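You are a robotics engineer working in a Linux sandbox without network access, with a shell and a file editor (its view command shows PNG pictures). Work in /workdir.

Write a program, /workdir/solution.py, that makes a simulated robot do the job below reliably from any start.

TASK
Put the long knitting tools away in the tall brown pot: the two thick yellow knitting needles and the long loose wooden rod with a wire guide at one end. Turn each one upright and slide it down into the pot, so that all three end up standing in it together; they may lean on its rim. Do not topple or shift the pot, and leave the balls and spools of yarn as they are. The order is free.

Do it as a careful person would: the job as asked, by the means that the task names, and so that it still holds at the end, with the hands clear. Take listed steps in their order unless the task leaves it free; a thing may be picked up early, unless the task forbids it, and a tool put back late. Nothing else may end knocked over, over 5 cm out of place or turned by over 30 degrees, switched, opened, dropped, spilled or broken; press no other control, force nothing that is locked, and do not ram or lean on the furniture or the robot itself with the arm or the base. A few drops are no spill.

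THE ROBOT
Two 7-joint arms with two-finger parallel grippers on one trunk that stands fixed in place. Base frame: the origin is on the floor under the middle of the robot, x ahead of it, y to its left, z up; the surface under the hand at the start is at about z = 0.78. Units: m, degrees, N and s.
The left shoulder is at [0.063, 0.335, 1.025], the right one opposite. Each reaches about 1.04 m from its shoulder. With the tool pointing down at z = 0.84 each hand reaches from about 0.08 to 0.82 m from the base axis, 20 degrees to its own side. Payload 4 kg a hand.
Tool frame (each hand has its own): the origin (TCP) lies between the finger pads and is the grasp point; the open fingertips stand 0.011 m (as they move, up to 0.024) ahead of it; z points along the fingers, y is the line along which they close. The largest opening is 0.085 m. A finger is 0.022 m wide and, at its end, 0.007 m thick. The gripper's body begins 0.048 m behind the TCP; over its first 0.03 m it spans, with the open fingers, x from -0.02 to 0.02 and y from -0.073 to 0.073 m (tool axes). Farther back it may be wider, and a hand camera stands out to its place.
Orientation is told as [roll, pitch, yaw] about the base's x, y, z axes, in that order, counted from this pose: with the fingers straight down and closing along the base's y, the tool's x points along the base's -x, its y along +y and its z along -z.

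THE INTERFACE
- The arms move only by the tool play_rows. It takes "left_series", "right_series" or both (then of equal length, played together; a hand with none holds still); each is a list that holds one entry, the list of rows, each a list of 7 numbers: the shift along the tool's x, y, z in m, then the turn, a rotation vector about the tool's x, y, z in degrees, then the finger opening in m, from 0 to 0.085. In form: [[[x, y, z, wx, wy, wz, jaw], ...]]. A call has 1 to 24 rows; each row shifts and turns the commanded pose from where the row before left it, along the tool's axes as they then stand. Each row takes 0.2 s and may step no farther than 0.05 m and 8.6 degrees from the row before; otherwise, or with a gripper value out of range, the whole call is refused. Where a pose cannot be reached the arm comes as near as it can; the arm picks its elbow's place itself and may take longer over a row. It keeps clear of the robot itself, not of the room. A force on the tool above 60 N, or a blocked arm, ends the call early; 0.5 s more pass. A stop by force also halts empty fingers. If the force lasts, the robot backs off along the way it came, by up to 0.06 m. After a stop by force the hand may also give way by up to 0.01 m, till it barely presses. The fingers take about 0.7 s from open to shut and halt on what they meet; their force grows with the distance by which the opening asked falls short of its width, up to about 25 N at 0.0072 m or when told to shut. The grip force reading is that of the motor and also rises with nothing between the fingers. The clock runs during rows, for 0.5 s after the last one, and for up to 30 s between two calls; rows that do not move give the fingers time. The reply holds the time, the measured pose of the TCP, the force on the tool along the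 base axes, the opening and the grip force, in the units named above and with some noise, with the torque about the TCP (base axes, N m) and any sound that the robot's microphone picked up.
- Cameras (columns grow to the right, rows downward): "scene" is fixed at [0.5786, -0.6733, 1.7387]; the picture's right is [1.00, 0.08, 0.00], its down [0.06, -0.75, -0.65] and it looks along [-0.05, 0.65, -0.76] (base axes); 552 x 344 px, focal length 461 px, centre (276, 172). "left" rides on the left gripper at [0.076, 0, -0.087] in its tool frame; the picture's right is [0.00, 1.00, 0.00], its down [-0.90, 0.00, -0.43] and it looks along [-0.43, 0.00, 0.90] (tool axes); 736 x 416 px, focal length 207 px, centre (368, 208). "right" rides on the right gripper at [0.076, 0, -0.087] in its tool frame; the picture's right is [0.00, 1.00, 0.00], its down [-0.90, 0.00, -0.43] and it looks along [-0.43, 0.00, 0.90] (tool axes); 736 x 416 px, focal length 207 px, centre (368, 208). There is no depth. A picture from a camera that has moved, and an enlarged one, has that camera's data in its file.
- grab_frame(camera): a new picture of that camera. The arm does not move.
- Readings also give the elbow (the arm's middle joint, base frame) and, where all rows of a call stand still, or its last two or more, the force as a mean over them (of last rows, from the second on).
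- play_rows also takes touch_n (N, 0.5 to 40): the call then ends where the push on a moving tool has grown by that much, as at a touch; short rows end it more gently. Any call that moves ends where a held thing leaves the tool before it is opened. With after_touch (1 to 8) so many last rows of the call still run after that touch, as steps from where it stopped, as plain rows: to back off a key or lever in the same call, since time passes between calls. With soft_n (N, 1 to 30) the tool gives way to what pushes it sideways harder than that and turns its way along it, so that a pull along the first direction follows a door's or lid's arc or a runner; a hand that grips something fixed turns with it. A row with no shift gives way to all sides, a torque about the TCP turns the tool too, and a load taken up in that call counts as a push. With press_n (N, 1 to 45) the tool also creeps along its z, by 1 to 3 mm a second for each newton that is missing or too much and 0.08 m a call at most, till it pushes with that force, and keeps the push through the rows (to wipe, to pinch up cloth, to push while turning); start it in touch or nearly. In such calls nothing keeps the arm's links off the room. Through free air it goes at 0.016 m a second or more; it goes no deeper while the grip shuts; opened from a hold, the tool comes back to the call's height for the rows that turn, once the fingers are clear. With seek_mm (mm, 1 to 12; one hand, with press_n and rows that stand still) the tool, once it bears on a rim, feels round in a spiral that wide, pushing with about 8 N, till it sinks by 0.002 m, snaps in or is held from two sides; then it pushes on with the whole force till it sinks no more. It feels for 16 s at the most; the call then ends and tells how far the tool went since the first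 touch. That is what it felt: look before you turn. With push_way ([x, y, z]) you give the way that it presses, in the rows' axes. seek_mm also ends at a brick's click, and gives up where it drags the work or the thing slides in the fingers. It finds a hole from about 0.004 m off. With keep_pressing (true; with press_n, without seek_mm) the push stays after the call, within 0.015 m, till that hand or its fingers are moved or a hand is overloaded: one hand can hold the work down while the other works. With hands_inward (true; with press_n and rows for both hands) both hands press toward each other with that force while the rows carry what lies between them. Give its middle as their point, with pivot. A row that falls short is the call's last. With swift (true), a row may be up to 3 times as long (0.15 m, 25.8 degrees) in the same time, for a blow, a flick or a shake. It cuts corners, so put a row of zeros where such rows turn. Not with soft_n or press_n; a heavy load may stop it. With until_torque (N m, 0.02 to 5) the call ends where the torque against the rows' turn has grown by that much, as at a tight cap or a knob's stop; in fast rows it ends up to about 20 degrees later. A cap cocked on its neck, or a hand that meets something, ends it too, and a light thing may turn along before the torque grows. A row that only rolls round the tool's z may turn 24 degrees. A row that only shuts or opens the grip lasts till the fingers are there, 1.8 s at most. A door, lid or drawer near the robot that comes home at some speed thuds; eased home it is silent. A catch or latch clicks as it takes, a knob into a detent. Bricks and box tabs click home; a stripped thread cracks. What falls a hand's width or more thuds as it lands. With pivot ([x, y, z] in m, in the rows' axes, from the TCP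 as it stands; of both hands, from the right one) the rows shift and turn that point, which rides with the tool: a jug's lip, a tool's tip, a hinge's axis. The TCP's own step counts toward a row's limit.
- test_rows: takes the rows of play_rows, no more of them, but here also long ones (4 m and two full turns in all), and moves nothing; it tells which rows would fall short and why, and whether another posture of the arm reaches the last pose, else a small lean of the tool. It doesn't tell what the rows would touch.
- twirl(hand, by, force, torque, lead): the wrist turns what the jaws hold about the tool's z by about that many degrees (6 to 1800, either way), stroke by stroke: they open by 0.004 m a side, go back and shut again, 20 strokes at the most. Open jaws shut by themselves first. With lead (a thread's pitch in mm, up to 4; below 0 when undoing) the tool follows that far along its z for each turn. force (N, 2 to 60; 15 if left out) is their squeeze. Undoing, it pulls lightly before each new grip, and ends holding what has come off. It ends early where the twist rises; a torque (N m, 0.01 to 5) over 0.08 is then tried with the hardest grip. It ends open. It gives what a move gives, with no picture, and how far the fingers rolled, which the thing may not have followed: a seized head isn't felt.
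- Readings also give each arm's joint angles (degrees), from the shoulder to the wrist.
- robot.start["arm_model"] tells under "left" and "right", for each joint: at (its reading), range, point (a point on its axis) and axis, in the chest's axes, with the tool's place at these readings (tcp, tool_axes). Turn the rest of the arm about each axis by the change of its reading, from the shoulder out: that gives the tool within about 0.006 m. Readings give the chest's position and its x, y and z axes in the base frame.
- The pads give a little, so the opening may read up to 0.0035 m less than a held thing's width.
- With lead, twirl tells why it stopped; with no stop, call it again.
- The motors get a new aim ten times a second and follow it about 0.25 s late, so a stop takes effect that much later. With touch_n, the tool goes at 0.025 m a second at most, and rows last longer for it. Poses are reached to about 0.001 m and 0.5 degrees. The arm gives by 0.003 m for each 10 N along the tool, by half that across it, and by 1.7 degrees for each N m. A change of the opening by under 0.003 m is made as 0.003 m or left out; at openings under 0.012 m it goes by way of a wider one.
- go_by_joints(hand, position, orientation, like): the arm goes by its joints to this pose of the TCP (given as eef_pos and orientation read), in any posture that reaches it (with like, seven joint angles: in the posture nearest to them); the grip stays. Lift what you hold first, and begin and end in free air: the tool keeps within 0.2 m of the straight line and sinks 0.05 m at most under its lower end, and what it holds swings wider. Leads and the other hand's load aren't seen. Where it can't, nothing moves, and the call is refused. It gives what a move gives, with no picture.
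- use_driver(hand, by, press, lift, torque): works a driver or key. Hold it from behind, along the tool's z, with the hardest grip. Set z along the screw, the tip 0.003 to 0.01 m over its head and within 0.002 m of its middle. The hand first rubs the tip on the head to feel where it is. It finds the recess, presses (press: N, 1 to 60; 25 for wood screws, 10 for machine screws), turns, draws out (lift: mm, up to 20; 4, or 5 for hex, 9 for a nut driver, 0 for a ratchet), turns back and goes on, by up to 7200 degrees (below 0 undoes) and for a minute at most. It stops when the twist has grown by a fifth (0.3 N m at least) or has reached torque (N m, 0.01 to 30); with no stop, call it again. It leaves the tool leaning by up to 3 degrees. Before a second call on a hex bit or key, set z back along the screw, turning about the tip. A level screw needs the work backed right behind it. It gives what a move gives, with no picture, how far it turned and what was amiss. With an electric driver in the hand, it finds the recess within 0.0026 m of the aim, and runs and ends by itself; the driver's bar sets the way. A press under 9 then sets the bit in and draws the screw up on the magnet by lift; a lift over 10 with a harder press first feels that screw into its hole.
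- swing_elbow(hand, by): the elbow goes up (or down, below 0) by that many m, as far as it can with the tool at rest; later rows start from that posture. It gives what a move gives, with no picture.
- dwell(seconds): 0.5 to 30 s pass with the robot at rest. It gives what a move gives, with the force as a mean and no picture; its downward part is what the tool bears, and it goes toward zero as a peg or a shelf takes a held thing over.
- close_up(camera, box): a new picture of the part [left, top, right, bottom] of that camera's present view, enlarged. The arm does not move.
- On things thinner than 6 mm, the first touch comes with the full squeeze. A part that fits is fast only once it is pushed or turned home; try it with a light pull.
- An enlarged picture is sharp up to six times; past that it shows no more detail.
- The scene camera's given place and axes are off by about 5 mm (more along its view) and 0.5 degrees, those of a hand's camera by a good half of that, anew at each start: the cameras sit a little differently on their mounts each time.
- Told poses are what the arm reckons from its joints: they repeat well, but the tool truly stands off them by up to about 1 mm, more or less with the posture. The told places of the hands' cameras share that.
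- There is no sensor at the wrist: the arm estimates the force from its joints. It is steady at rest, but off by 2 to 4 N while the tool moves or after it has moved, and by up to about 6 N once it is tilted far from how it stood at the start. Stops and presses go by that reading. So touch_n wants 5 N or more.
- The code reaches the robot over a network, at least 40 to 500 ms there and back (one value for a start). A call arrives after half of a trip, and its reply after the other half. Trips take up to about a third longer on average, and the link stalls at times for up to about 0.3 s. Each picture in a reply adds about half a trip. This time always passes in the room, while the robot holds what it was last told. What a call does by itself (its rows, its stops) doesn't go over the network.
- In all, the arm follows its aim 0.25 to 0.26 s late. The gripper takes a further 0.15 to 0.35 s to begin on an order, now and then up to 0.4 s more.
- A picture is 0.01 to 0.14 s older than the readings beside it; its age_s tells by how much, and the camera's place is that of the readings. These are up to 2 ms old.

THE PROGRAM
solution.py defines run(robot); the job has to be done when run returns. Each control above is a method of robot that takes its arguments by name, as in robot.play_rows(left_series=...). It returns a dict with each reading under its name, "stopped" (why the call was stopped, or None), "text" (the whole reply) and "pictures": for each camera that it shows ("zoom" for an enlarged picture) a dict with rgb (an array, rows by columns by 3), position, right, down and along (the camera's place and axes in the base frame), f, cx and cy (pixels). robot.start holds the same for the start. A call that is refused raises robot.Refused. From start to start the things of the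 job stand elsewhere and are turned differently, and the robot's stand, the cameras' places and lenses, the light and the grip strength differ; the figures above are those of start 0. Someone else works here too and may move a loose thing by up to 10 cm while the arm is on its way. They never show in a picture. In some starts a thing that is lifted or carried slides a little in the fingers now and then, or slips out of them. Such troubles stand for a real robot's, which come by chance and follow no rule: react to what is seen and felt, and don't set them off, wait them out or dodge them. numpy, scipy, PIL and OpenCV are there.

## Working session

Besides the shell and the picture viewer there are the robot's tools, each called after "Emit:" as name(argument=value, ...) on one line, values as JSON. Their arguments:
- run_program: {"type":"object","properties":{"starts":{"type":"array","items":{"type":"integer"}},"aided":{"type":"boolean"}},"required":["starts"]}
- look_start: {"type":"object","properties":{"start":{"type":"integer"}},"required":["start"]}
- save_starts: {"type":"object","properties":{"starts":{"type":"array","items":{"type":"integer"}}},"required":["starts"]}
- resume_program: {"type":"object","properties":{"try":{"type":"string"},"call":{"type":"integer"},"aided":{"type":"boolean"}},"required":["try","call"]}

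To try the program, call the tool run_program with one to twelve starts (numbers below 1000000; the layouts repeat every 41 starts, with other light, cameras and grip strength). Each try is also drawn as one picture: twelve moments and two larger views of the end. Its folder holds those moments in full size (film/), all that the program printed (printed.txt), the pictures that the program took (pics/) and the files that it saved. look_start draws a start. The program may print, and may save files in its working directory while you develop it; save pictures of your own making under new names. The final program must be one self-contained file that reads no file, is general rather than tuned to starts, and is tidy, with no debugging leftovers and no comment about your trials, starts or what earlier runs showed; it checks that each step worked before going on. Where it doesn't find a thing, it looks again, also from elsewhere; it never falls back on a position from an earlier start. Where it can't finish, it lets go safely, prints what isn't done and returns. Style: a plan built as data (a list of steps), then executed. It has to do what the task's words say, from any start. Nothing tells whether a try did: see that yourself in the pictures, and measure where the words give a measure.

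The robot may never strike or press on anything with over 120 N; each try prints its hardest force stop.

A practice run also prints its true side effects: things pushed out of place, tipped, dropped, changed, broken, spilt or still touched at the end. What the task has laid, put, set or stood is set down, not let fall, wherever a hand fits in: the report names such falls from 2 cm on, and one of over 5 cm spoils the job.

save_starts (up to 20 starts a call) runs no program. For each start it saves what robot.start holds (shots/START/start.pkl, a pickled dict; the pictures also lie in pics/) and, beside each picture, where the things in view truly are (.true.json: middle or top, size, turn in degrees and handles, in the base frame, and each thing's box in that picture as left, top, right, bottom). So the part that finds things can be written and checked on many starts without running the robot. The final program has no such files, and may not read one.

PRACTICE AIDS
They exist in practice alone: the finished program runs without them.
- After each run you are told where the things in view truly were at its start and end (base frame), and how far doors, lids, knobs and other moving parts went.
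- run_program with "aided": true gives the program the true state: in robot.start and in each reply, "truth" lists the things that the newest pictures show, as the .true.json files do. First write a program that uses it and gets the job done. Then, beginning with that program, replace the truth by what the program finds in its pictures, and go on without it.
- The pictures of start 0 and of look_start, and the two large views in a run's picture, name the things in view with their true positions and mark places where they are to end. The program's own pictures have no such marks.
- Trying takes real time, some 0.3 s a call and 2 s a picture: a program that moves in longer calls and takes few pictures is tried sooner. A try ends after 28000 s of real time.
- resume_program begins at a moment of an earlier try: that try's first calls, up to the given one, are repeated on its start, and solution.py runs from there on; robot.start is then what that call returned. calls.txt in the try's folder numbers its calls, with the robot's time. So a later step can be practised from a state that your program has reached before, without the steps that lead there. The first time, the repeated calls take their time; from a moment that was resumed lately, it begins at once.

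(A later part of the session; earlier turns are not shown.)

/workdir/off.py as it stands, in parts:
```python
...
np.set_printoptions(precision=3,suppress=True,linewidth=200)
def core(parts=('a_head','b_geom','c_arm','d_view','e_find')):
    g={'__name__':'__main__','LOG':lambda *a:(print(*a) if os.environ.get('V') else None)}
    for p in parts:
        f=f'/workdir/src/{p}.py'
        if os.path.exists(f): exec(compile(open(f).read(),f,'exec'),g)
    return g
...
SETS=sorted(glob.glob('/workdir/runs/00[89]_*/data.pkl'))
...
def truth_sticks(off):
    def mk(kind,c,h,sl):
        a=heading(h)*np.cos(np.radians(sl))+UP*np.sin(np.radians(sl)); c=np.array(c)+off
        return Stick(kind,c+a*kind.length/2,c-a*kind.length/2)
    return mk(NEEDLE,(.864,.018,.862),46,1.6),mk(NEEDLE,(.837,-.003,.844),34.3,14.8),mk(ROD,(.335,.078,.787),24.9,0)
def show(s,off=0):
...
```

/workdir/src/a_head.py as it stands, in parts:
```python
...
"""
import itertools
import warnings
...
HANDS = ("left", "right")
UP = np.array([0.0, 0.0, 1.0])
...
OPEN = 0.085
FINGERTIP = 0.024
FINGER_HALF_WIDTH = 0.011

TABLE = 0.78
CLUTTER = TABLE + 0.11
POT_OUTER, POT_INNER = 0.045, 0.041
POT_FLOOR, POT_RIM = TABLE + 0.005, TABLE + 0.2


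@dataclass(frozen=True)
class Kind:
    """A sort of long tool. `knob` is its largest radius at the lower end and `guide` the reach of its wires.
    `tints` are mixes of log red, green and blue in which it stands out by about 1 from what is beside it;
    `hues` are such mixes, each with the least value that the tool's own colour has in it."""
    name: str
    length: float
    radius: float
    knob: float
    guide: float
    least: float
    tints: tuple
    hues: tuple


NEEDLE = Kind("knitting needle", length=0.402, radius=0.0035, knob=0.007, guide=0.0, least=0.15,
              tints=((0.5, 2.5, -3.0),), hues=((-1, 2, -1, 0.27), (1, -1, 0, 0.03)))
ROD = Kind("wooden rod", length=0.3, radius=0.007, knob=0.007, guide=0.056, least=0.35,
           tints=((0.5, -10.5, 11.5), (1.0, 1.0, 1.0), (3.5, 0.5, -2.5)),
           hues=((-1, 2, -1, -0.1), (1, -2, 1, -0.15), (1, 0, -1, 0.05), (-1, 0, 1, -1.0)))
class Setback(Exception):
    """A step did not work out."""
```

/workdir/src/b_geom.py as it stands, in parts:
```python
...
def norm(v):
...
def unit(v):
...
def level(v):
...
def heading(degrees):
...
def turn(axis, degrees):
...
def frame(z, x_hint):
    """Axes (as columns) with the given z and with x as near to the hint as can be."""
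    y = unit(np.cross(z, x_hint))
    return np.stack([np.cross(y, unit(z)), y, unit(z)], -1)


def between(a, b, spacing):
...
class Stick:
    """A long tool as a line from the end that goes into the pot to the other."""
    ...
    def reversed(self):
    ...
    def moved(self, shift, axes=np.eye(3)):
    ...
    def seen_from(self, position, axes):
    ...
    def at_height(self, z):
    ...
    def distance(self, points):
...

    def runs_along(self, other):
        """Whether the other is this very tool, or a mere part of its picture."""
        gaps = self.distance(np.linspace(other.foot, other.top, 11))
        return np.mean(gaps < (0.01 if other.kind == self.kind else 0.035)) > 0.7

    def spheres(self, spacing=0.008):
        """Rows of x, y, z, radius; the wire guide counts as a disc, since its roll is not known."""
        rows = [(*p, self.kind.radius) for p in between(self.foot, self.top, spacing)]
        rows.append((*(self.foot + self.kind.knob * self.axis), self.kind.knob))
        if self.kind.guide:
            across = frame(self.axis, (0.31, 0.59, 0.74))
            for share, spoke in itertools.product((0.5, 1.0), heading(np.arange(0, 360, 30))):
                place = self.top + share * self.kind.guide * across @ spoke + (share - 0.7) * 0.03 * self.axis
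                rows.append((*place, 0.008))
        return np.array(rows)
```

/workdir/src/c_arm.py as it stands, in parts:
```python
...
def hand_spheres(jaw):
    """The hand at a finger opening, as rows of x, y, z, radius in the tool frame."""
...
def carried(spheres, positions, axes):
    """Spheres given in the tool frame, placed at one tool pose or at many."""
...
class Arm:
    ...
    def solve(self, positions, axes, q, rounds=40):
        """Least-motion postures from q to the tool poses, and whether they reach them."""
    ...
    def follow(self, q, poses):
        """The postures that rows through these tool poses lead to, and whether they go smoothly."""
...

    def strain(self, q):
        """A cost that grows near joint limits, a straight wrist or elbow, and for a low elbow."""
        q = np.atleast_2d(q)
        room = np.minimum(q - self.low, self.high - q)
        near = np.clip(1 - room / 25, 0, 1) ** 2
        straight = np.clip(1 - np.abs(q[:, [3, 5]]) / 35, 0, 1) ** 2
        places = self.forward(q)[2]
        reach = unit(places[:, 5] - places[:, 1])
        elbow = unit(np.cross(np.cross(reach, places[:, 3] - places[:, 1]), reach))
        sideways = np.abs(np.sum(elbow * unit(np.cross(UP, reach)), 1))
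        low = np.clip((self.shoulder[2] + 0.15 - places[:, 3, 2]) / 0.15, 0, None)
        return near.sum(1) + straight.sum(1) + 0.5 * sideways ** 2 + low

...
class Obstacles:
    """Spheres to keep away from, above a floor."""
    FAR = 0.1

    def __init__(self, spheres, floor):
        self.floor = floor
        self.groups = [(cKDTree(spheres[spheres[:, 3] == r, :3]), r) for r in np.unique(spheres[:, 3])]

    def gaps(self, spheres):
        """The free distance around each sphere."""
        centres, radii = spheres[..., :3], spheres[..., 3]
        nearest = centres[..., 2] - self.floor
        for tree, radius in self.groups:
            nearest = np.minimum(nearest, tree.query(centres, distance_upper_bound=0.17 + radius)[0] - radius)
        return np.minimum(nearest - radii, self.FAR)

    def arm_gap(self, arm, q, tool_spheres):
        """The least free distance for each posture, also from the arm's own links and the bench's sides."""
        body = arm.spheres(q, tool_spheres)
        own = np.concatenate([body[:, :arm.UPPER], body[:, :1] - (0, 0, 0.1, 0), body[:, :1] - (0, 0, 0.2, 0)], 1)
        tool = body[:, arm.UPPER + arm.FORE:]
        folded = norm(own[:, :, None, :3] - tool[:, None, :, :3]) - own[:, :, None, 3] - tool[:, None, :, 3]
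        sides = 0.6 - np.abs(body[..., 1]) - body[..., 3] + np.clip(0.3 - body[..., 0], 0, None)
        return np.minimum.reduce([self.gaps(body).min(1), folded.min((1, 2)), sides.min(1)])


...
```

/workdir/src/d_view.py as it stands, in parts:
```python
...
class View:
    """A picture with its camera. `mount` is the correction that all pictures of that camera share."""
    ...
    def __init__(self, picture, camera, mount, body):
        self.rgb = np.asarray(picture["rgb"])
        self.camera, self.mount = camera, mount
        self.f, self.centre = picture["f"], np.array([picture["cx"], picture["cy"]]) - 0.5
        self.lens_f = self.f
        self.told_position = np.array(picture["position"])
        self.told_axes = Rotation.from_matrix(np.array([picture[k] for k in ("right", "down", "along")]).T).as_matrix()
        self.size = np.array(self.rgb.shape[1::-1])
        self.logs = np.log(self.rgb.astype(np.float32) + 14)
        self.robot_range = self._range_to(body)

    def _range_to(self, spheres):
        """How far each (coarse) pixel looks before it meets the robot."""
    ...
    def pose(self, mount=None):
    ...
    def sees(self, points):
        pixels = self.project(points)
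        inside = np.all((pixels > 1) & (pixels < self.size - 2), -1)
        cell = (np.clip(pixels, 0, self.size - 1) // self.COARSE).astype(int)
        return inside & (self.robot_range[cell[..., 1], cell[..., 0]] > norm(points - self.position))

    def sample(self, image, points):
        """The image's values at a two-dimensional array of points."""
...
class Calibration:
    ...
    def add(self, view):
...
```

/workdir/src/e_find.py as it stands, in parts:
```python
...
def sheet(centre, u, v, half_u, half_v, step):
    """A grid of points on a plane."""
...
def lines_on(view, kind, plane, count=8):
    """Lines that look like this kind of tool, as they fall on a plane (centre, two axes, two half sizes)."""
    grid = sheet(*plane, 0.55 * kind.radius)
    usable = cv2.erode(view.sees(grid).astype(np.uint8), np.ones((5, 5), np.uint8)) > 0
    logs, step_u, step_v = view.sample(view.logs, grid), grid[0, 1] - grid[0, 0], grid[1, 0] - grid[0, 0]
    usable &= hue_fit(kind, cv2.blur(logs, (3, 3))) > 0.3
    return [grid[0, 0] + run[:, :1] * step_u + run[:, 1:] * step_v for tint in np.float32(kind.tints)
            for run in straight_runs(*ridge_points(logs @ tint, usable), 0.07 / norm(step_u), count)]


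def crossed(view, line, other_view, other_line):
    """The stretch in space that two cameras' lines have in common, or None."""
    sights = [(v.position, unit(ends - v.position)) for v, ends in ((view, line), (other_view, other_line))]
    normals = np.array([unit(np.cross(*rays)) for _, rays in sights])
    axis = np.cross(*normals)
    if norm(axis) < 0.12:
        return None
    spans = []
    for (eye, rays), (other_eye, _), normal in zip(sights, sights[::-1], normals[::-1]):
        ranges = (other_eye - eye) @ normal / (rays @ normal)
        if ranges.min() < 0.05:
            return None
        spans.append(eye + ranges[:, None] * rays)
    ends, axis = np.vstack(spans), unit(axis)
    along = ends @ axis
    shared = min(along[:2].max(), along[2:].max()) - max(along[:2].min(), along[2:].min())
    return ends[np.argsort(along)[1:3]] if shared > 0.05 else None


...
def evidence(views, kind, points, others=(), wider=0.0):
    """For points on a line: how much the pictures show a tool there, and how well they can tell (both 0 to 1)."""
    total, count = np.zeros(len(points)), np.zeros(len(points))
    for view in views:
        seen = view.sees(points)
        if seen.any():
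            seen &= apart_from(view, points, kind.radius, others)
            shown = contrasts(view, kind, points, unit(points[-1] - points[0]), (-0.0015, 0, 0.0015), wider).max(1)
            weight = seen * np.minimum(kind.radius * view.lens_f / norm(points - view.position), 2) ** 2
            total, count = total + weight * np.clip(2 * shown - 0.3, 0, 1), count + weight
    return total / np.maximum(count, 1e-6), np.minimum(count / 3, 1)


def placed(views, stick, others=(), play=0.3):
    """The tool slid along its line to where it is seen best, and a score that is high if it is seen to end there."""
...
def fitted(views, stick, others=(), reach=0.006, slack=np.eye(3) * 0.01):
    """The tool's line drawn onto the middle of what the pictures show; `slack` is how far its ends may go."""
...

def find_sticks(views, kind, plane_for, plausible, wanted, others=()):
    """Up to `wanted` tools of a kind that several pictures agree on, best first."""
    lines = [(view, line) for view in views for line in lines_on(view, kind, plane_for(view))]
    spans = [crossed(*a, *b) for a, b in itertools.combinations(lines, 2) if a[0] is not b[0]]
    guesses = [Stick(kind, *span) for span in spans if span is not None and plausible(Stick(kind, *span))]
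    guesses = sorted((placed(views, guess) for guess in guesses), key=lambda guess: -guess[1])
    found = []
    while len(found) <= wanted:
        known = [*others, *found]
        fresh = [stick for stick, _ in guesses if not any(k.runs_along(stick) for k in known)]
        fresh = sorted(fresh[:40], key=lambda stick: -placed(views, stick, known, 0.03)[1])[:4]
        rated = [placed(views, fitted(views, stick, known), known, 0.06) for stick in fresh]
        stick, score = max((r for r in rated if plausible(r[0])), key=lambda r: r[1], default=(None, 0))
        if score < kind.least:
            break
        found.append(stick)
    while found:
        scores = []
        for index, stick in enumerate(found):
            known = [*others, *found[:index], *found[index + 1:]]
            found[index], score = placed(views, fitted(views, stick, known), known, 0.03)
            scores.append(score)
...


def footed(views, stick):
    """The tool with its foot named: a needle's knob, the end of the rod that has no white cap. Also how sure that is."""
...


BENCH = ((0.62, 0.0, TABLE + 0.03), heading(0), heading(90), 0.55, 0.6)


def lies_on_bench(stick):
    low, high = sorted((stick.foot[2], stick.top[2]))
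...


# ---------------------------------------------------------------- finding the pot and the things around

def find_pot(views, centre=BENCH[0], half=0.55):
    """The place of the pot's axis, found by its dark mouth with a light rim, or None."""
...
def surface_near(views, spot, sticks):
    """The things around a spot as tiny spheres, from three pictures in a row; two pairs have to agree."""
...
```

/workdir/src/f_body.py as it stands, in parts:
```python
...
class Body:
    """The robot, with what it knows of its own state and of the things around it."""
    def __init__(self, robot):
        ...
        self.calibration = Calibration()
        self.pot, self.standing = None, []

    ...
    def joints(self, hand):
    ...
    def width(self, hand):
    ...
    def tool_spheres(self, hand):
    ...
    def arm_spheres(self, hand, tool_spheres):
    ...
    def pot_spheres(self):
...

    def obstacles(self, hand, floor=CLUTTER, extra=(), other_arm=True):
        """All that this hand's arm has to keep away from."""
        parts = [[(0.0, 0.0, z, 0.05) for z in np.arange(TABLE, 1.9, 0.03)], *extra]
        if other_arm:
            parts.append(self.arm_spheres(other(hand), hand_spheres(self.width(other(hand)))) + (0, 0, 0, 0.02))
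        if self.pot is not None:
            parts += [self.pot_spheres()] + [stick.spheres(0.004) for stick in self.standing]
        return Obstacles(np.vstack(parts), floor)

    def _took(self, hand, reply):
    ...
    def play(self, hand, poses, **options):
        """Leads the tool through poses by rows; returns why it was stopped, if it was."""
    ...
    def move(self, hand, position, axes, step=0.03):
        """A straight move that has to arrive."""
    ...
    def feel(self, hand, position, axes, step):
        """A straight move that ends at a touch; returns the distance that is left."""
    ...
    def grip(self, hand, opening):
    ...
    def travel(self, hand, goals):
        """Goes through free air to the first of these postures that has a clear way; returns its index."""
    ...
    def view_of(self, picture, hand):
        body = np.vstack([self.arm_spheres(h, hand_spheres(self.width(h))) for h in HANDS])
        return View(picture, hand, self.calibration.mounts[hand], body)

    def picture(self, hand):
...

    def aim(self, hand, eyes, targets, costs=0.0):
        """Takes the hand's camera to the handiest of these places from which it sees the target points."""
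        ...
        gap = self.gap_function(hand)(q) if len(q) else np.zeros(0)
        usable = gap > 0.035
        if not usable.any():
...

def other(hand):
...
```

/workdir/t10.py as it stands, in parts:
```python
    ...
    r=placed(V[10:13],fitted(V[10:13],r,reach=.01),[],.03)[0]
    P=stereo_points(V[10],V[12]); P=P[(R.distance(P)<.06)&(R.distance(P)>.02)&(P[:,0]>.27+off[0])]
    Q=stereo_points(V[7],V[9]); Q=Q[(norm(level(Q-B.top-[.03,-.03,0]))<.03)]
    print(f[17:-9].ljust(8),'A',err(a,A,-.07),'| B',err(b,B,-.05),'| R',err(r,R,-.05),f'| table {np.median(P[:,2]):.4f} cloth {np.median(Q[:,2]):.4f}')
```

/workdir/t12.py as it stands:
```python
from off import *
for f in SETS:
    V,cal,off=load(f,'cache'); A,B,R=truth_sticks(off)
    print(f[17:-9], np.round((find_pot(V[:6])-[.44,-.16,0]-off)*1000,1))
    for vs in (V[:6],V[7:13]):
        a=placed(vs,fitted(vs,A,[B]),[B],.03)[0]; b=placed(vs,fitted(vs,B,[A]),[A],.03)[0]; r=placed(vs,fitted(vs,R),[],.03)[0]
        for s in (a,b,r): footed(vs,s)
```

View /workdir/v/a.png

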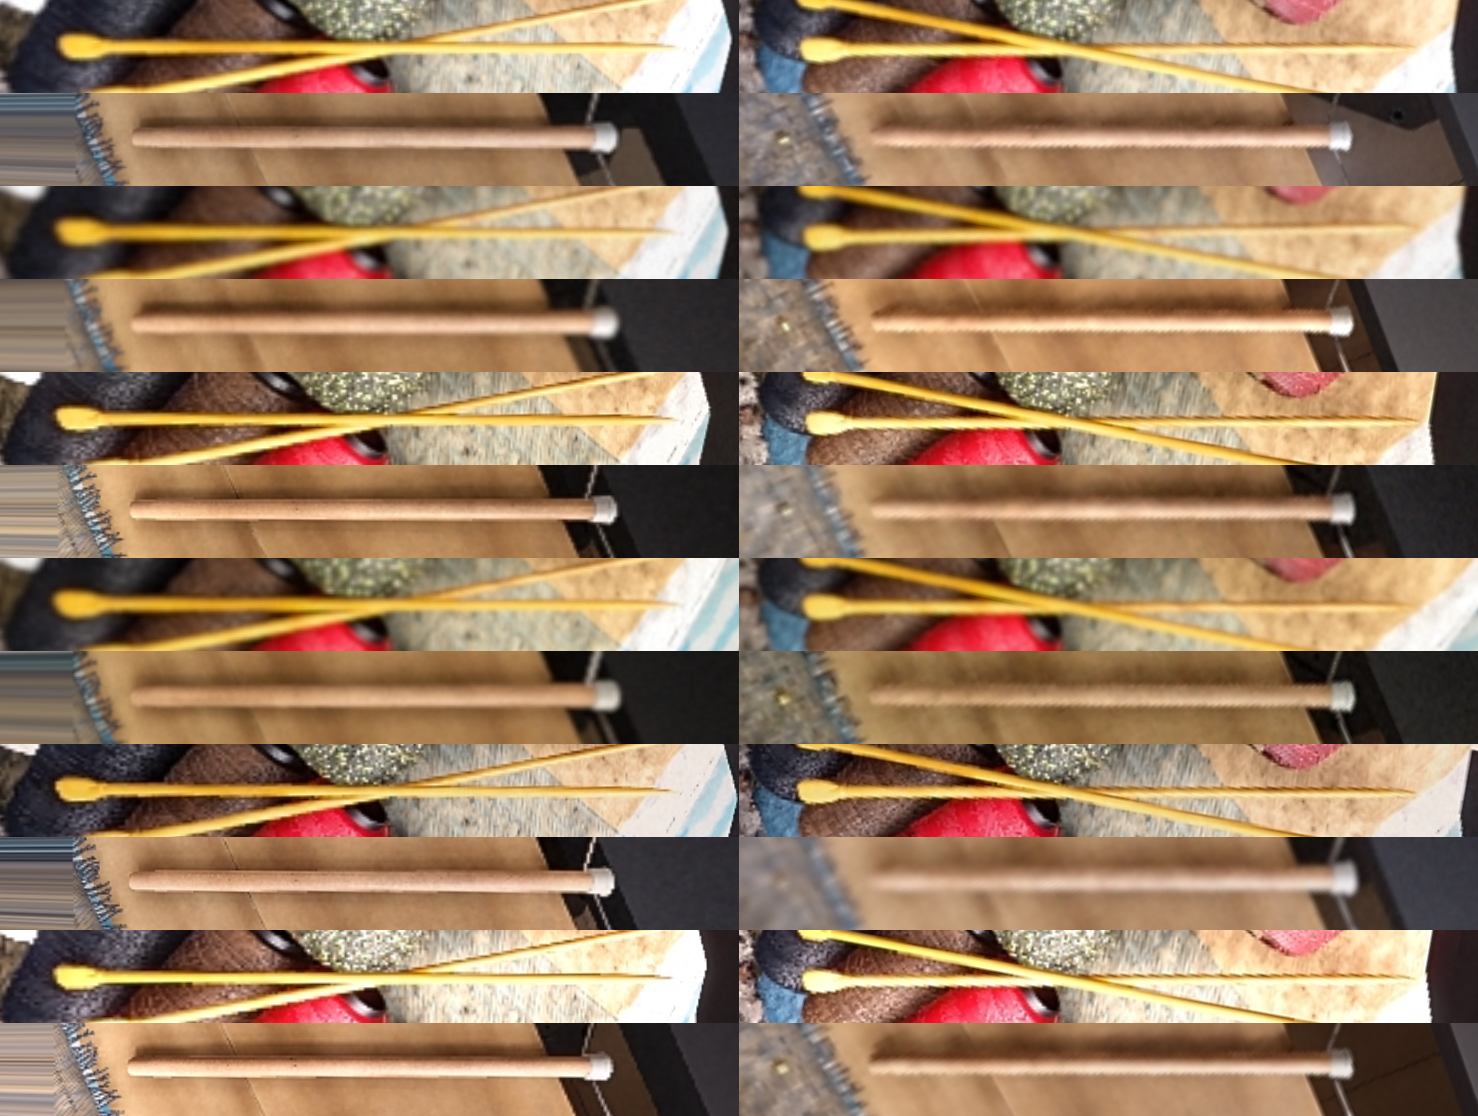

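```bash
cd /workdir; python3 - <<'EOF'
s=open('src/e_find.py').read()
a=s.index('def footed'); b=s.index('BENCH = ((')
s=s[:a]+'''def top_mark(view, stick):
    """How much the stick's top looks like the rod's white cap or like a needle's point; about 0 to 1."""
    shaft = np.linspace(stick.foot, stick.top, 60)
    colours = view.sample(view.logs, shaft[view.sees(shaft) | (shaft == stick.top).all(1), None])[:, 0]
    across = unit(np.cross(stick.axis, stick.top - view.position))
    patch = view.sample(view.logs, sheet(stick.top, stick.axis, across, 0.044, 0.017, 0.002))
    if stick.kind is NEEDLE:
        yellow = np.float32(NEEDLE.hues[0][:3])
        share = patch[4:13, 7:24] @ yellow / max(np.percentile(colours @ yellow, 80), 0.3)
        return 1 - 1.5 * np.clip((share - 0.5) / 0.3, 0, 1).mean()
    patch = cv2.blur(patch, (3, 3))
    blue, warmth = patch[..., 2], patch[8, 17:33, 0] - patch[8, 17:33, 2]
    spot = blue[8, 17:33] - np.maximum.reduce([blue[1, 17:33], blue[15, 17:33], blue[8, 27:43]])
    return np.clip(3 * np.minimum(spot, 2 * (np.median(colours[:, 0] - colours[:, 2]) - warmth)).max(), 0, 1)


def footed(views, stick):
    """The tool turned so that its foot is a needle's knob or the rod's bare end, and how sure that is."""
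    marks = []
    for end in (stick, stick.reversed()):
        seeing = [view for view in views if view.sees(end.top + np.outer((-0.03, 0, 0.012), end.axis)).all()]
        weights = [(view.f / norm(end.top - view.position)) ** 2 for view in seeing]
        marks.append(np.average([top_mark(view, end) for view in seeing], weights=weights) if seeing else 0.5)
    LOG("marks", np.round(marks, 2))  # DEV
    return stick if marks[0] >= marks[1] else stick.reversed(), abs(marks[0] - marks[1])


'''+s[b:]
open('src/e_find.py','w').write(s)
s=open('src/a_head.py').read()
s=s.replace("length=0.402, radius","length=0.385, radius")
open('src/a_head.py','w').write(s)
s=open('off.py').read()
s=s.replace("return Stick(kind,c+a*kind.length/2,c-a*kind.length/2)","f=c+a*(.201 if kind is NEEDLE else .15); return Stick(kind,f,f-a*kind.length)").replace("(.335,.078,.787)","(.332,.0765,.787)")
open('off.py','w').write(s)
s=open('src/b_geom.py').read()
s=s.replace("for p in between(self.foot, self.top, spacing)]","for p in between(self.foot, self.top + TOP_PIECE * self.axis, spacing)]")
open('src/b_geom.py','w').write(s)
s=open('src/a_head.py').read()
s=s.replace("POT_FLOOR, POT_RIM = TABLE + 0.005, TABLE + 0.2\n","POT_FLOOR, POT_RIM = TABLE + 0.005, TABLE + 0.2\nTOP_PIECE = 0.016  # a needle's point or the rod's cap, beyond the length that shows its colour\n")
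open('src/a_head.py','w').write(s)
EOF
V=1 python3 t12.py | grep -v score | tr '\n' ' ' | sed 's/_start/\n/g; s/marks//g'; echo; sed -i 's/stereo_points(V\[10\],V\[12\])/stereo_points(V[10],V[12],[])/; s/stereo_points(V\[7\],V\[9\])/stereo_points(V[7],V[9],[])/' t10.py; python3 t10.py
```

```text
0 [-0.3  0.2  0. ]  [0.96 0.21]  [0.98 0.22]  [1.   0.04]  [0.98 0.22]  [ 0.95 -0.05]  [1. 0.] 
1 [ 0.  -1.2  0. ]  [0.96 0.22]  [0.98 0.37]  [1.   0.08]  [0.99 0.26]  [0.99 0.18]  [1.   0.01] 
10 [-0.7 -0.4  0. ]  [0.84 0.3 ]  [0.89 0.71]  [0.87 0.  ]  [0.83 0.23]  [0.9  0.63]  [1. 0.] 
16 [-0.5  0.2  0. ]  [1.  0.2]  [1.   0.34]  [1. 0.]  [1.   0.16]  [1.   0.51]  [1. 0.] 
2 [0.8 0.7 0. ]  [1.   0.43]  [1.   0.68]  [1.   0.01]  [0.99 0.01]  [0.98 0.31]  [1.   0.16] 
23 [ 0.  -0.3  0. ]  [0.87 0.5 ]  [0.93 0.85]  [1.   0.05]  [0.76 0.27]  [0.92 0.75]  [1.   0.12] 
25 [ 0.3 -0.9  0. ]  [0.88 0.33]  [0.92 0.3 ]  [1.   0.03]  [0.85 0.12]  [0.85 0.42]  [1.   0.01] 
3 [ 1.  -2.7  0. ]  [0.96 0.18]  [0.97 0.25]  [1.   0.06]  [0.99 0.17]  [ 1.   -0.07]  [1.   0.01] 
30 [ 1.4 -1.   0. ]  [0.9  0.25]  [0.97 0.43]  [0.85 0.03]  [0.94 0.13]  [0.9  0.81]  [0.83 0.21] 
6 [ 1.2 -2.   0. ]  [0.88 0.18]  [0.95 0.3 ]  [1. 0.]  [0.89 0.23]  [0.82 0.15]  [1.   0.03] 
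9 [-0.6  1.   0. ]  [0.99 0.3 ]  [0.99 0.38]  [0.93 0.  ]  [1.   0.19]  [1.  0.1]  [1.   0.01] 
_start0  A lat   0.4 z  11.7 end   0.2 ang 0.6 | B lat   0.7 z  13.6 end   1.8 ang 0.4 | R lat   4.4 z  13.1 end  -0.6 ang 0.8 | table 0.7881 cloth 0.8028
_start1  A lat   0.7 z   2.2 end  -2.8 ang 0.2 | B lat   0.5 z   5.4 end  -1.2 ang 0.5 | R lat   0.8 z   4.4 end   2.4 ang 0.2 | table 0.7853 cloth 0.7924
_start10 A lat   2.4 z   1.8 end  -2.8 ang 0.5 | B lat   3.2 z   2.5 end  16.8 ang 0.6 | R lat   1.1 z   2.8 end   2.4 ang 0.2 | table 0.7851 cloth 0.7913
_start16 A lat   1.7 z   4.2 end  -5.8 ang 0.3 | B lat  -1.7 z  -4.9 end -19.6 ang 2.8 | R lat   1.2 z   5.4 end   2.4 ang 0.3 | table 0.7849 cloth 0.7909
_start2  A lat   1.3 z  -2.4 end -11.8 ang 0.4 | B lat   1.7 z  -5.1 end  -4.3 ang 1.5 | R lat   1.5 z  -1.3 end  -0.6 ang 0.3 | table 0.7816 cloth 0.7869
_start23 A lat   1.7 z  -0.6 end  -2.8 ang 0.1 | B lat   3.0 z  -1.1 end   4.7 ang 2.2 | R lat   1.6 z   2.0 end   2.4 ang 0.3 | table 0.7817 cloth 0.7874
_start25 A lat   0.8 z  -0.9 end  -2.8 ang 0.3 | B lat   1.7 z  -0.0 end  -1.2 ang 0.1 | R lat   0.2 z   2.0 end   2.4 ang 0.0 | table 0.7815 cloth 0.7851
_start3  A lat  -2.1 z  -0.5 end  -5.8 ang 0.5 | B lat  -1.5 z   2.0 end   1.8 ang 0.5 | R lat  -0.9 z   0.3 end   2.4 ang 0.2 | table 0.7838 cloth 0.7923
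_start30 A lat  -0.3 z  -0.8 end  -5.8 ang 0.4 | B lat   0.3 z  -1.3 end   1.7 ang 1.2 | R lat  -1.4 z   3.8 end  -0.6 ang 0.4 | table 0.7810 cloth 0.7909
_start6  A lat  -1.1 z   0.1 end  -2.8 ang 0.3 | B lat  -0.4 z   0.1 end  -1.2 ang 0.1 | R lat  -0.8 z   2.4 end   2.4 ang 0.1 | table 0.7839 cloth 0.7907
_start9  A lat   2.4 z   1.9 end  -5.8 ang 0.3 | B lat   2.4 z   3.6 end  -1.2 ang 0.5 | R lat   1.8 z   5.3 end   2.4 ang 0.4 | table 0.7846 cloth 0.7959
```

```bash
cd /workdir; python3 - <<'EOF'
s=open('src/b_geom.py').read()
s=s.replace('''    y = unit(np.cross(z, x_hint))
    return np.stack([np.cross(y, unit(z)), y, unit(z)], -1)''','''    y, z = np.broadcast_arrays(unit(np.cross(z, x_hint)), unit(z))
    return np.stack([np.cross(y, z), y, z], -1)''')
s=s.replace("@dataclass\nclass Stick","@dataclass(eq=False)\nclass Stick")
s=s.replace("place = self.top + share * self.kind.guide * across @ spoke + (share - 0.7) * 0.03 * self.axis","place = self.top + share * (self.kind.guide * across @ spoke + 0.012 * self.axis)")
open('src/b_geom.py','w').write(s)

s=open('src/d_view.py').read()
s=s.replace('''        self.robot_range = self._range_to(body)
''','''        self.robot_range = self._range_to(body)
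        self.pot = None
''')
s=s.replace('''        return inside & (self.robot_range[cell[..., 1], cell[..., 0]] > norm(points - self.position))
''','''        free = inside & (self.robot_range[cell[..., 1], cell[..., 0]] > norm(points - self.position))
        return free if self.pot is None else free & ~self._behind_pot(points)

    def _behind_pot(self, points):
        eye, sight = self.position, points - self.position
        square = np.sum(level(sight) ** 2, -1) + 1e-9
        nearest = sight @ level(self.pot - eye) / square
        chord = nearest ** 2 - (norm(level(self.pot - eye)) ** 2 - POT_OUTER ** 2) / square
        enter, leave = (nearest + side * np.sqrt(np.abs(chord)) for side in (-1, 1))
        walled = [(share > 0) & (share < 1) & (eye[2] + share * sight[..., 2] < POT_RIM - 0.002) for share in (enter, leave)]
        return (chord > 0) & (walled[0] | walled[1] | (enter < 1) & (leave > 1) & (points[..., 2] < POT_RIM - 0.05))
''')
open('src/d_view.py','w').write(s)

s=open('src/c_arm.py').read()
s=s.replace('''    FAR = 0.1

    def __init__(self, spheres, floor):
        self.floor = floor
''','''
    def __init__(self, spheres, floor, far=0.08):
        self.floor, self.far = floor, far
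''')
s=s.replace('''        nearest = centres[..., 2] - self.floor
''','''        corner = np.minimum(centres[..., 0] - 0.7, np.abs(centres[..., 1]) - 0.25)
        nearest = centres[..., 2] - self.floor - (self.floor >= CLUTTER) * np.clip(corner + 0.05, 0, 0.1)
''')
s=s.replace("distance_upper_bound=0.17 + radius)[0] - radius)","distance_upper_bound=self.far + radii.max() + radius)[0] - radius)")
s=s.replace("return np.minimum(nearest - radii, self.FAR)","return np.minimum(nearest - radii, self.far)")
s=s.replace('"""Spheres to keep away from, above a floor."""','"""Spheres to keep away from, above a floor; the clutter is taken to rise towards the bench\'s far corners."""')
s=s.replace('''    def strain(self, q):
        """A cost that grows near joint limits, a straight wrist or elbow, and for a low elbow."""
        q = np.atleast_2d(q)
''','''    def strain(self, q):
        """A cost that grows near joint limits, a straight wrist or elbow, and for a low elbow."""
        shape, q = q.shape[:-1], q.reshape(-1, 7)
''').replace("return near.sum(1) + straight.sum(1) + 0.5 * sideways ** 2 + low","return (near.sum(1) + straight.sum(1) + 0.5 * sideways ** 2 + low).reshape(shape)")
s=s.replace("        body = arm.spheres(q, tool_spheres)\n","        body = arm.spheres(q.reshape(-1, 7), tool_spheres)\n").replace("folded.min((1, 2)), sides.min(1)])","folded.min((1, 2)), sides.min(1)]).reshape(q.shape[:-1])")
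open('src/c_arm.py','w').write(s)

s=open('src/e_find.py').read()
s=s.replace("def find_sticks(views, kind, plane_for, plausible, wanted, others=()):","def find_sticks(views, kind, plane_for, plausible, wanted, others=(), hints=()):")
s=s.replace("    guesses = sorted((placed(views, guess) for guess in guesses), key=lambda guess: -guess[1])\n","    guesses += [fitted(views, hint, others, 0.012) for hint in hints]\n    guesses = sorted((placed(views, guess) for guess in guesses), key=lambda guess: -guess[1])\n")
s=s.replace("0.07 / norm(step_u)","0.05 / norm(step_u)").replace("if shared > 0.05 else","if shared > 0.04 else")
a=s.index('def lies_on_bench'); b=s.index('# ---------------------------------------------------------------- finding the pot')
s=s[:a]+'''def facing(centre, half_width, half_height):
    """For each view, the upright plane through a place that faces its camera."""
    return lambda view: (centre, unit(np.cross(UP, centre - view.position)), UP, half_width, half_height)


def find_lying(views, kind, wanted, others, plane=BENCH, hints=()):
    def plausible(stick):
        low, high = sorted((stick.foot[2], stick.top[2]))
        return TABLE - 0.015 < low < CLUTTER and high < CLUTTER + 0.08 and abs(stick.axis[2]) < 0.55

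    return find_sticks(views, kind, lambda view: plane, plausible, wanted, others, hints)


def find_standing(views, pot, kind, wanted, others, hints=()):
    def plausible(stick):
        return abs(stick.axis[2]) > 0.87 and all(norm(level(stick.at_height(z) - pot)) < POT_INNER + spare
                                                 for z, spare in ((POT_RIM, 0.008), (POT_FLOOR, 0.025)))

    found = find_sticks(views, kind, facing(pot + (POT_RIM + 0.08) * UP, 0.17, 0.14), plausible, wanted, others, hints)
    found = [stick if stick.axis[2] > 0 else stick.reversed() for stick in found]
    return [stick.moved(stick.at_height(POT_FLOOR) - stick.foot) for stick in found]


def find_held(views, expected, pads, others):
    def plausible(stick):
        return abs(stick.axis @ expected.axis) > 0.7 and norm(np.cross(pads - stick.foot, stick.axis)) < 0.025

    found = find_sticks(views, expected.kind, facing(expected.middle, 0.25, 0.25), plausible, 1, others, [expected])
    return next((stick if stick.axis @ expected.axis > 0 else stick.reversed() for stick in found), None)


'''+s[b:]
open('src/e_find.py','w').write(s)

s=open('src/f_body.py').read()
s=s.replace("self.pot, self.standing = None, []","self.pot, self.standing, self.reserved = None, [], {hand: [] for hand in HANDS}")
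s=s.replace('''            parts.append(self.arm_spheres(other(hand), hand_spheres(self.width(other(hand)))) + (0, 0, 0, 0.02))
''','''            parts += [self.arm_spheres(other(hand), self.tool_spheres(other(hand))) + (0, 0, 0, 0.02),
                      *self.reserved[other(hand)]]
''')
s=s.replace('''        return Obstacles(np.vstack(parts), floor)
''','''        return Obstacles(np.vstack(parts), floor if self.pot is not None else POT_RIM + 0.1)
''')
s=s.replace("def obstacles(self, hand, floor=CLUTTER, extra=(), other_arm=True):","def obstacles(self, hand, floor=CLUTTER, other_arm=True):").replace(", 0.03)], *extra]",", 0.03)]]")
s=s.replace('''        return View(picture, hand, self.calibration.mounts[hand], body)
''','''        view = View(picture, hand, self.calibration.mounts[hand], body)
        RECORD(view, body)  # DEV
        return view
''')
s=s.replace('''    def aim(self, hand, eyes, targets, costs=0.0):''','''    def pictures_in_a_row(self, hand, way):
        """Three pictures, from the present place and from either side of it; the middle one is taken last."""
        position, axes = self.pose(hand)
        views = []
        for side in (-1, 1, 0):
            self.move(hand, position + side * STEREO * way, axes, step=0.045)
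            self.play(hand, [self.pose(hand)])
            views.append(self.picture(hand))
        return [views[0], views[2], views[1]]

    def aim(self, hand, eyes, targets, costs=0.0, room=0.035):''').replace("usable = gap > 0.035","usable = gap > room")
open('src/f_body.py','w').write(s)
s=open('src/a_head.py').read()
s=s.replace("FINGER_HALF_WIDTH = 0.011\n","STEREO = 0.05  # the step between pictures that are taken in a row\nHOVER = 0.05  # how far a carried tool's foot waits over the rim\n")
s=s.replace("    least: float\n","    opening: float\n    holds: tuple\n    least: float\n")
s=s.replace("guide=0.0, least=0.15,","guide=0.0,\n              opening=0.03, holds=(0.03, 0.05, 0.07, 0.09, 0.11, 0.135), least=0.15,").replace("guide=0.056, least=0.35,","guide=0.056,\n           opening=0.04, holds=(0.025, 0.035, 0.045), least=0.3,")
open('src/a_head.py','w').write(s)
EOF
cat > src/g_plan.py <<'EOF'
# ---------------------------------------------------------------- choosing grasps and ways into the pot

@dataclass
class Grasp:
    hand: str
    stick: Stick
    position: np.ndarray
    axes: np.ndarray
    above: np.ndarray  # where the approach begins
    postures: np.ndarray  # for that place
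    low: bool  # the fingertips come down to the surface

    @property
    def near(self):
        return self.position - 0.06 * self.axes[:, 2]


def held_as(kind, tilt, side, hold, depth):
    """A tool in the hand's frame. The hand tilts towards its foot, with the camera on that side or the other."""
    axis = -np.array([side * np.cos(np.radians(tilt)), 0, np.sin(np.radians(tilt))])
    top = depth * UP + hold * axis
    return Stick(kind, top - kind.length * axis, top)


def stood(load, axes, foot, towards):
    """The poses, least turned from the given axes, that put the load's foot at a place and point it at another."""
    now, wanted = axes @ load.axis, unit(towards - foot)
    swing = np.cross(now, wanted)
    turns = Rotation.from_rotvec(unit(swing) * np.arctan2(norm(swing), wanted @ now)[..., None]).as_matrix()
    return foot - turns @ axes @ load.foot, turns @ axes


def withdrawn(load, position, axes, distance):
    """The hand's place after backing away from a tool that it has let go."""
    return position - distance * axes @ frame(load.axis, UP)[:, 0]


def upright_ways(body, hand, load):
    """Postures that hold the load upright over the pot and can lower it, as trails of postures with their costs."""
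    arm = body.arms[hand]
    axes = frame(UP, heading(np.arange(0, 360, 15))) @ frame(load.axis, UP).T
    hover = body.pot + (POT_RIM + HOVER) * UP - axes @ load.foot
    index, q = arm.postures(hover, axes, body.joints(hand))
    if not len(q):
        return np.zeros((0, 1, 7)), np.zeros(0)
    hover, axes = hover[index], axes[index]
    bottom = hover - (POT_RIM + HOVER - POT_FLOOR) * UP
    places = [*np.linspace(hover, bottom, 7)[1:], *(withdrawn(load, bottom, axes, d) for d in (0.04, 0.08))]
    trails, smooth = arm.follow(q, [(place, axes) for place in places])
    gap = body.obstacles(hand, TABLE + 0.05, other_arm=False).arm_gap(arm, trails, hand_spheres(0.04)).min(1)
    usable = smooth & (gap > 0.012)
    return trails[usable], (arm.strain(trails).max(1) + 30 * np.clip(0.04 - gap, 0, None))[usable]


def grasp_options(stick, around, floor):
    """Hand poses on a lying tool that keep the fingers off what is around it, with their costs."""
    kind, ways = stick.kind, [stick] if stick.kind.guide else [stick, stick.reversed()]
    choices = np.array(list(itertools.product(range(len(ways)), (0, 12, 25, 35, 45), (1, -1), (0, -18, 18, -36, 36),
                                              kind.holds, (0.008, 0.013, FINGERTIP - 0.002 - kind.radius / 2))))
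    positions, axes = [], []
    for way, tilt, side, roll, hold, depth in choices:
        lying, load = ways[int(way)], held_as(kind, tilt, side, hold, depth)
        axes.append(frame(lying.axis, turn(lying.axis, roll) @ -UP) @ frame(load.axis, UP).T)
        positions.append(lying.top - axes[-1] @ load.top)
    positions, axes, tool = np.array(positions), np.array(axes), hand_spheres(kind.opening)
    final = carried(tool, positions, axes)
    height = (final[..., 2] - final[..., 3]).min(1) - floor
    choices, positions, axes, height = (part[height > -0.0005] for part in (choices, positions, axes, height))
    gap = np.min([around.gaps(carried(tool, positions - back * axes[..., 2], axes)).min(1)
                  for back in (0, 0.015, 0.035, 0.06)], 0)
    way, _, side, roll, hold, depth = choices.T
    costs = (1.5 * way - 0.1 * side + np.abs(roll) / 120 + 3 * np.abs(hold - np.median(kind.holds)) + 50 * depth
             + 80 * np.clip(0.016 - gap, 0, None) + 80 * np.clip(0.009 - height, 0, None))
    return tuple(part[gap > 0.003] for part in (choices, positions, axes, height, costs)), ways


def best_grasp(body, hands, stick, things, failed):
    """The handiest grasp on a lying tool from which it can also be stood in the pot; `things` are spheres."""
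    kind, lowest = stick.kind, min(stick.foot[2], stick.top[2]) - stick.kind.radius
    floor = lowest if lowest < TABLE + 0.02 else TABLE + 0.01
    things = np.vstack([*things, body.pot_spheres(), *(standing.spheres() for standing in body.standing)])
    (choices, positions, axes, height, costs), ways = grasp_options(stick, Obstacles(things, 0.0, 0.02), floor)
    tool, found = hand_spheres(OPEN), []
    above = positions - 0.14 * axes[..., 2]
    placed_tool = carried(tool, above, axes)
    sunk = CLUTTER + 0.04 + STEREO * np.abs(axes[:, 2, 1]) - (placed_tool[..., 2] - placed_tool[..., 3]).min(1, initial=9)
    above = above + np.clip(sunk, 0, None)[:, None] * UP
    for hand, (tilt, side) in itertools.product(hands, np.unique(choices[:, 1:3], axis=0)):
        ahead = upright_ways(body, hand, held_as(kind, tilt, side, np.median(kind.holds), 0.013))[1].min(initial=np.inf)
        fees = costs + ahead + sum(1.0 * (norm(positions - bad.position) < 0.025) for bad in failed if bad.hand == hand)
        group = np.flatnonzero((choices[:, 1] == tilt) & (choices[:, 2] == side) & np.isfinite(fees))
        group = np.concatenate([part[np.argsort(fees[part])[:10]] for part in (group[choices[group, 0] == w] for w in (0, 1))])
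        arm = body.arms[hand]
        index, q = arm.postures(above[group], axes[group], body.joints(hand)) if len(group) else ([], [])
        if not len(q):
            continue
        index = group[index]
        start, end, turned = above[index], positions[index], axes[index]
        places = [start + s * STEREO * turned[..., 1] for s in (-1, 0, 1, 0)]
        places += [*np.linspace(start, end - 0.06 * turned[..., 2], 4)[1:], end, *(end + z * UP for z in (0.06, 0.12, 0.18))]
        trails, smooth = arm.follow(q, [(place, turned) for place in places])
        around = body.obstacles(hand, TABLE - 0.05, other_arm=False)
        gap = around.arm_gap(arm, trails, tool).min(1)
        total = (fees[index] + arm.strain(trails).max(1) + norm(q - body.joints(hand)) / 300
                 + 30 * np.clip(0.04 - gap, 0, None))
        found += [(total[i], hand, index[i], q[i]) for i in np.flatnonzero(smooth & (gap > 0.015))]
    if not found:
        return None
    found.sort(key=lambda option: option[0])
    total, hand, best, _ = found[0]
    LOG("grasp", hand, choices[best], "cost", round(total, 2), "own", round(costs[best], 2), "height", height[best], found[0][3])  # DEV
    postures = np.array([q for _, h, i, q in found if (h, i) == (hand, best)])
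    return Grasp(hand, ways[int(choices[best, 0])], positions[best], axes[best], above[best], postures, height[best] < 0.003)


def way_in(body, hand, leave_room):
    """Where the held tool's foot is to stand, where it is to pass the mouth, and where it is to lean: from the pot's axis."""
    arm, load, (_, axes) = body.arms[hand], body.load[hand], body.pose(hand)
    kind, forward = load.kind, unit(level(axes[:, 2]))
    spots = sheet((0, 0, 0), heading(0), heading(90), 0.03, 0.03, 0.004).reshape(-1, 3)
    spots = spots[norm(spots) < POT_INNER - kind.knob - 0.008]
    feet, mouths = np.repeat(spots, len(spots), 0) + POT_FLOOR * UP, np.tile(spots, (len(spots), 1)) + POT_RIM * UP
    lines = body.pot + np.linspace(feet, feet + 2.2 * (mouths - feet), 40)
    room = np.min([POT_INNER - norm(level(feet)), POT_INNER - 0.006 - norm(level(mouths)),
                   *(stick.distance(lines).min(0) - stick.kind.radius for stick in body.standing)], 0) - kind.knob
    merit = np.minimum(room, 0.014) - 0.08 * norm(level(mouths)) - 0.1 * leave_room * feet @ forward
    cells = np.round(np.hstack([feet, mouths]) / 0.012)[np.argsort(-merit)]
    chosen = np.argsort(-merit)[np.sort(np.unique(cells, axis=0, return_index=True)[1])[:40]]

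    ring = (POT_INNER - kind.radius - 0.007) * heading(np.arange(0, 360, 20)) + POT_RIM * UP
    line, rest, share = np.array(list(itertools.product(chosen, range(len(ring)), (1, 2)))).T
    feet, mouths, room, merit = feet[line], mouths[line], room[line], merit[line]
    rests = mouths + (ring[rest] - mouths) / share[:, None]
    rises = [feet + s * (mouths - feet) for s in (1.1, 0.9, 0.7, 0.5, 0.3, 0.15, 0.0)]
    poses = [stood(load, axes, body.pot + foot, body.pot + foot + mouths - feet) for foot in rises]
    poses += [stood(load, axes, body.pot + feet, body.pot + mouths + s * (rests - mouths)) for s in (0.35, 0.7, 1.0)]
    load_gap = np.full(len(feet), 0.01)
    if body.standing:
        sticks = Obstacles(np.vstack([stick.spheres(0.003) for stick in body.standing]), 0.0, 0.01)
        load_gap = np.min([sticks.gaps(carried(load.spheres(0.012), *pose)).min(1) for pose in poses[4:]], 0)
    lean = level(rests - feet)
    merit = merit + load_gap + 0.08 * norm(lean) + 0.008 * leave_room * np.minimum(unit(lean) @ forward, 0.75)
    poses += [(withdrawn(load, *poses[-1], d), poses[-1][1]) for d in (0.03, 0.06, 0.09)]

    best = np.argsort(-merit)[:300]
    trails, smooth = arm.follow(np.tile(body.joints(hand), (len(best), 1)), [(p[best], r[best]) for p, r in poses])
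    gap = body.obstacles(hand, TABLE + 0.03, other_arm=False).arm_gap(arm, trails[:, 3:], hand_spheres(kind.opening)).min(1)
    total = merit[best] + 0.6 * np.minimum(gap, 0.022) - 0.003 * arm.strain(trails).max(1)
    total[~smooth | (gap < 0.004) | (room[best] < 0.001)] = -np.inf
    if np.isinf(total.max()):
        return None
    pick = best[np.argmax(total)]
    LOG("way in", feet[pick], mouths[pick], rests[pick], "room", room[pick], load_gap[pick], gap[np.argmax(total)])  # DEV
    return feet[pick], mouths[pick], rests[pick]


EOF
cat > src/h_job.py <<'EOF'
# ---------------------------------------------------------------- the job

class Job:
    """The steps of the work. Each checks its outcome and raises Setback if that is not as it should be."""
    WANTED = {NEEDLE: 2, ROD: 1}

    def __init__(self, robot):
        self.body = Body(robot)
        self.lying, self.failed, self.surveys = [], [], 0
        self.grasp = self.entry = None

    def missing(self):
        """The kinds of the tools that do not stand in the pot, in the order of the work."""
        standing = [stick.kind for stick in self.body.standing]
        return [kind for kind, count in self.WANTED.items() for _ in range(count - standing.count(kind))]

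    @property
    def hand(self):
        return self.grasp.hand

    def held(self):
        return self.body.load[self.hand].moved(*self.body.pose(self.hand))

    def hold(self, stick):
        self.body.load[self.hand] = stick.seen_from(*self.body.pose(self.hand))

    # ---- looking

    def learn_from(self, views):
        if len(self.body.calibration.known) < 16:
            for view in views:
                self.body.calibration.add(view)
            self.body.calibration.solve()

    def locate_pot(self, views):
        body = self.body
        pot = find_pot(views) if body.pot is None else find_pot(views, body.pot, 0.2)
        pot = find_pot(views) if pot is None else pot
        if pot is None:
            raise Setback("the pot was not found")
        if body.pot is not None:
            body.standing = [stick.moved(pot - body.pot) for stick in body.standing]
        body.pot = pot
        for view in views:
            view.pot = pot
        LOG("pot", pot)  # DEV

    def locate_standing(self, views, counts, others=()):
        body, found = self.body, []
        for kind, count in counts.items():
            hints = [stick for stick in body.standing if stick.kind is kind]
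            found += find_standing(views, body.pot, kind, count, [*others, *found], hints) if count else []
        LOG("standing", *(SHOW(stick) for stick in found))  # DEV
        return found

    def survey(self):
        """Looks over the bench with both hands, from other places each time."""
        body, views = self.body, []
        if not self.surveys:
            views = [body.view_of(body.robot.start["pictures"][hand], hand) for hand in HANDS]
            body.pot = find_pot(views)
        jitter = 0.05 * min(self.surveys, 1) * heading(137 * self.surveys)
        self.surveys += 1
        for hand, side in zip(HANDS, (1, -1)):
            for eye, middle in (((0.72, 0.2, 1.2), (0.82, 0, 0.8)), ((0.48, 0.28, 1.28), (0.45, -0.03, 0.85))):
                eyes = np.multiply(eye, (1, side, 1)) + jitter + np.outer((0, 0.06, 0.12), (0, side, 0.7))
                area = sheet(np.multiply(middle, (1, side, 1)), heading(0), heading(90), 0.22, 0.22, 0.109)
                with contextlib.suppress(Setback):
                    body.aim(hand, eyes, area.reshape(-1, 3), (0, 0.3, 0.6))
                views.append(body.picture(hand))
        self.learn_from(views)
        self.locate_pot(views)
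        if self.grasp is not None:
            self.count_standing()
        self.lying = []
        for kind in self.WANTED:
            wanted = self.missing().count(kind)
            found = find_lying(views, kind, wanted, self.lying + body.standing) if wanted else []
            self.lying += [footed(views, stick)[0] for stick in found]
        LOG("lying", *(SHOW(stick) for stick in self.lying))  # DEV

    def view_pot(self, hand, height, across=None):
        """Brings a camera to the pot's side and takes three pictures of the pot and of what is over it."""
        body = self.body
        sides = heading(np.arange(0, 360, 20) + 7 * self.surveys)
        eyes = body.pot + np.vstack([r * sides + z * UP for r, z in ((0.25, 1.17), (0.31, 1.22))])
        costs = np.repeat((0, 0.3), len(sides)) + (0 if across is None else np.tile((sides @ across) ** 2, 2))
        targets = [body.pot + z * UP + r * spoke for spoke in heading(np.arange(0, 360, 90))
                   for z, r in ((POT_RIM, 0.06), (POT_RIM + 0.1, 0.08), (POT_RIM + height, 0.05))]
        body.aim(hand, eyes, np.array(targets), costs, room=STEREO + 0.015)
        views = body.pictures_in_a_row(hand, unit(np.cross(UP, body.pot - body.pose(hand)[0])))
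        self.locate_pot(views)
        return views

    def count_standing(self):
        hand = min(HANDS, key=lambda h: -abs(self.body.arms[h].shoulder[1] - self.body.pot[1]))
        self.body.standing = self.locate_standing(self.view_pot(hand, 0.2), self.WANTED)

    def park(self, hand):
        """Takes a hand out to its own side."""
        body, arm = self.body, self.body.arms[hand]
        place = np.array([0.32, 1.25 * arm.shoulder[1], 1.3])
        if norm(body.pose(hand)[0] - place) > 0.02:
            axes = frame(-UP, heading(np.arange(0, 360, 45)))
            _, q = arm.postures(np.tile(place, (len(axes), 1)), axes, body.joints(hand))
            body.travel(hand, q[np.argsort(arm.strain(q) + norm(q - body.joints(hand)) / 200)])

    # ---- taking a tool

    def choose(self, kind):
        """Picks a lying tool with nothing on top of it, and a hand for it."""
        def burden(stick):
            points = np.vstack([between(o.foot, o.top, 0.005) for o in self.lying if o is not stick] or [np.zeros((1, 3))])
            return np.sum((stick.distance(points - 0.008 * UP) < 0.016) & (stick.distance(points - 0.008 * UP) < stick.distance(points + 0.008 * UP)))

        sticks = [stick for stick in self.lying if stick.kind is kind]
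        if not sticks:
            raise Setback(f"a {kind.name} was not found")
        stick = min(sticks, key=lambda s: s.middle[2] * -100 + burden(s))
        self.plan_grasp(HANDS, stick, [])
        self.park(other(self.hand))

    def plan_grasp(self, hands, stick, things):
        self.target = stick
        things = [*things, *(lying.spheres(0.004) for lying in self.lying if lying is not stick)]
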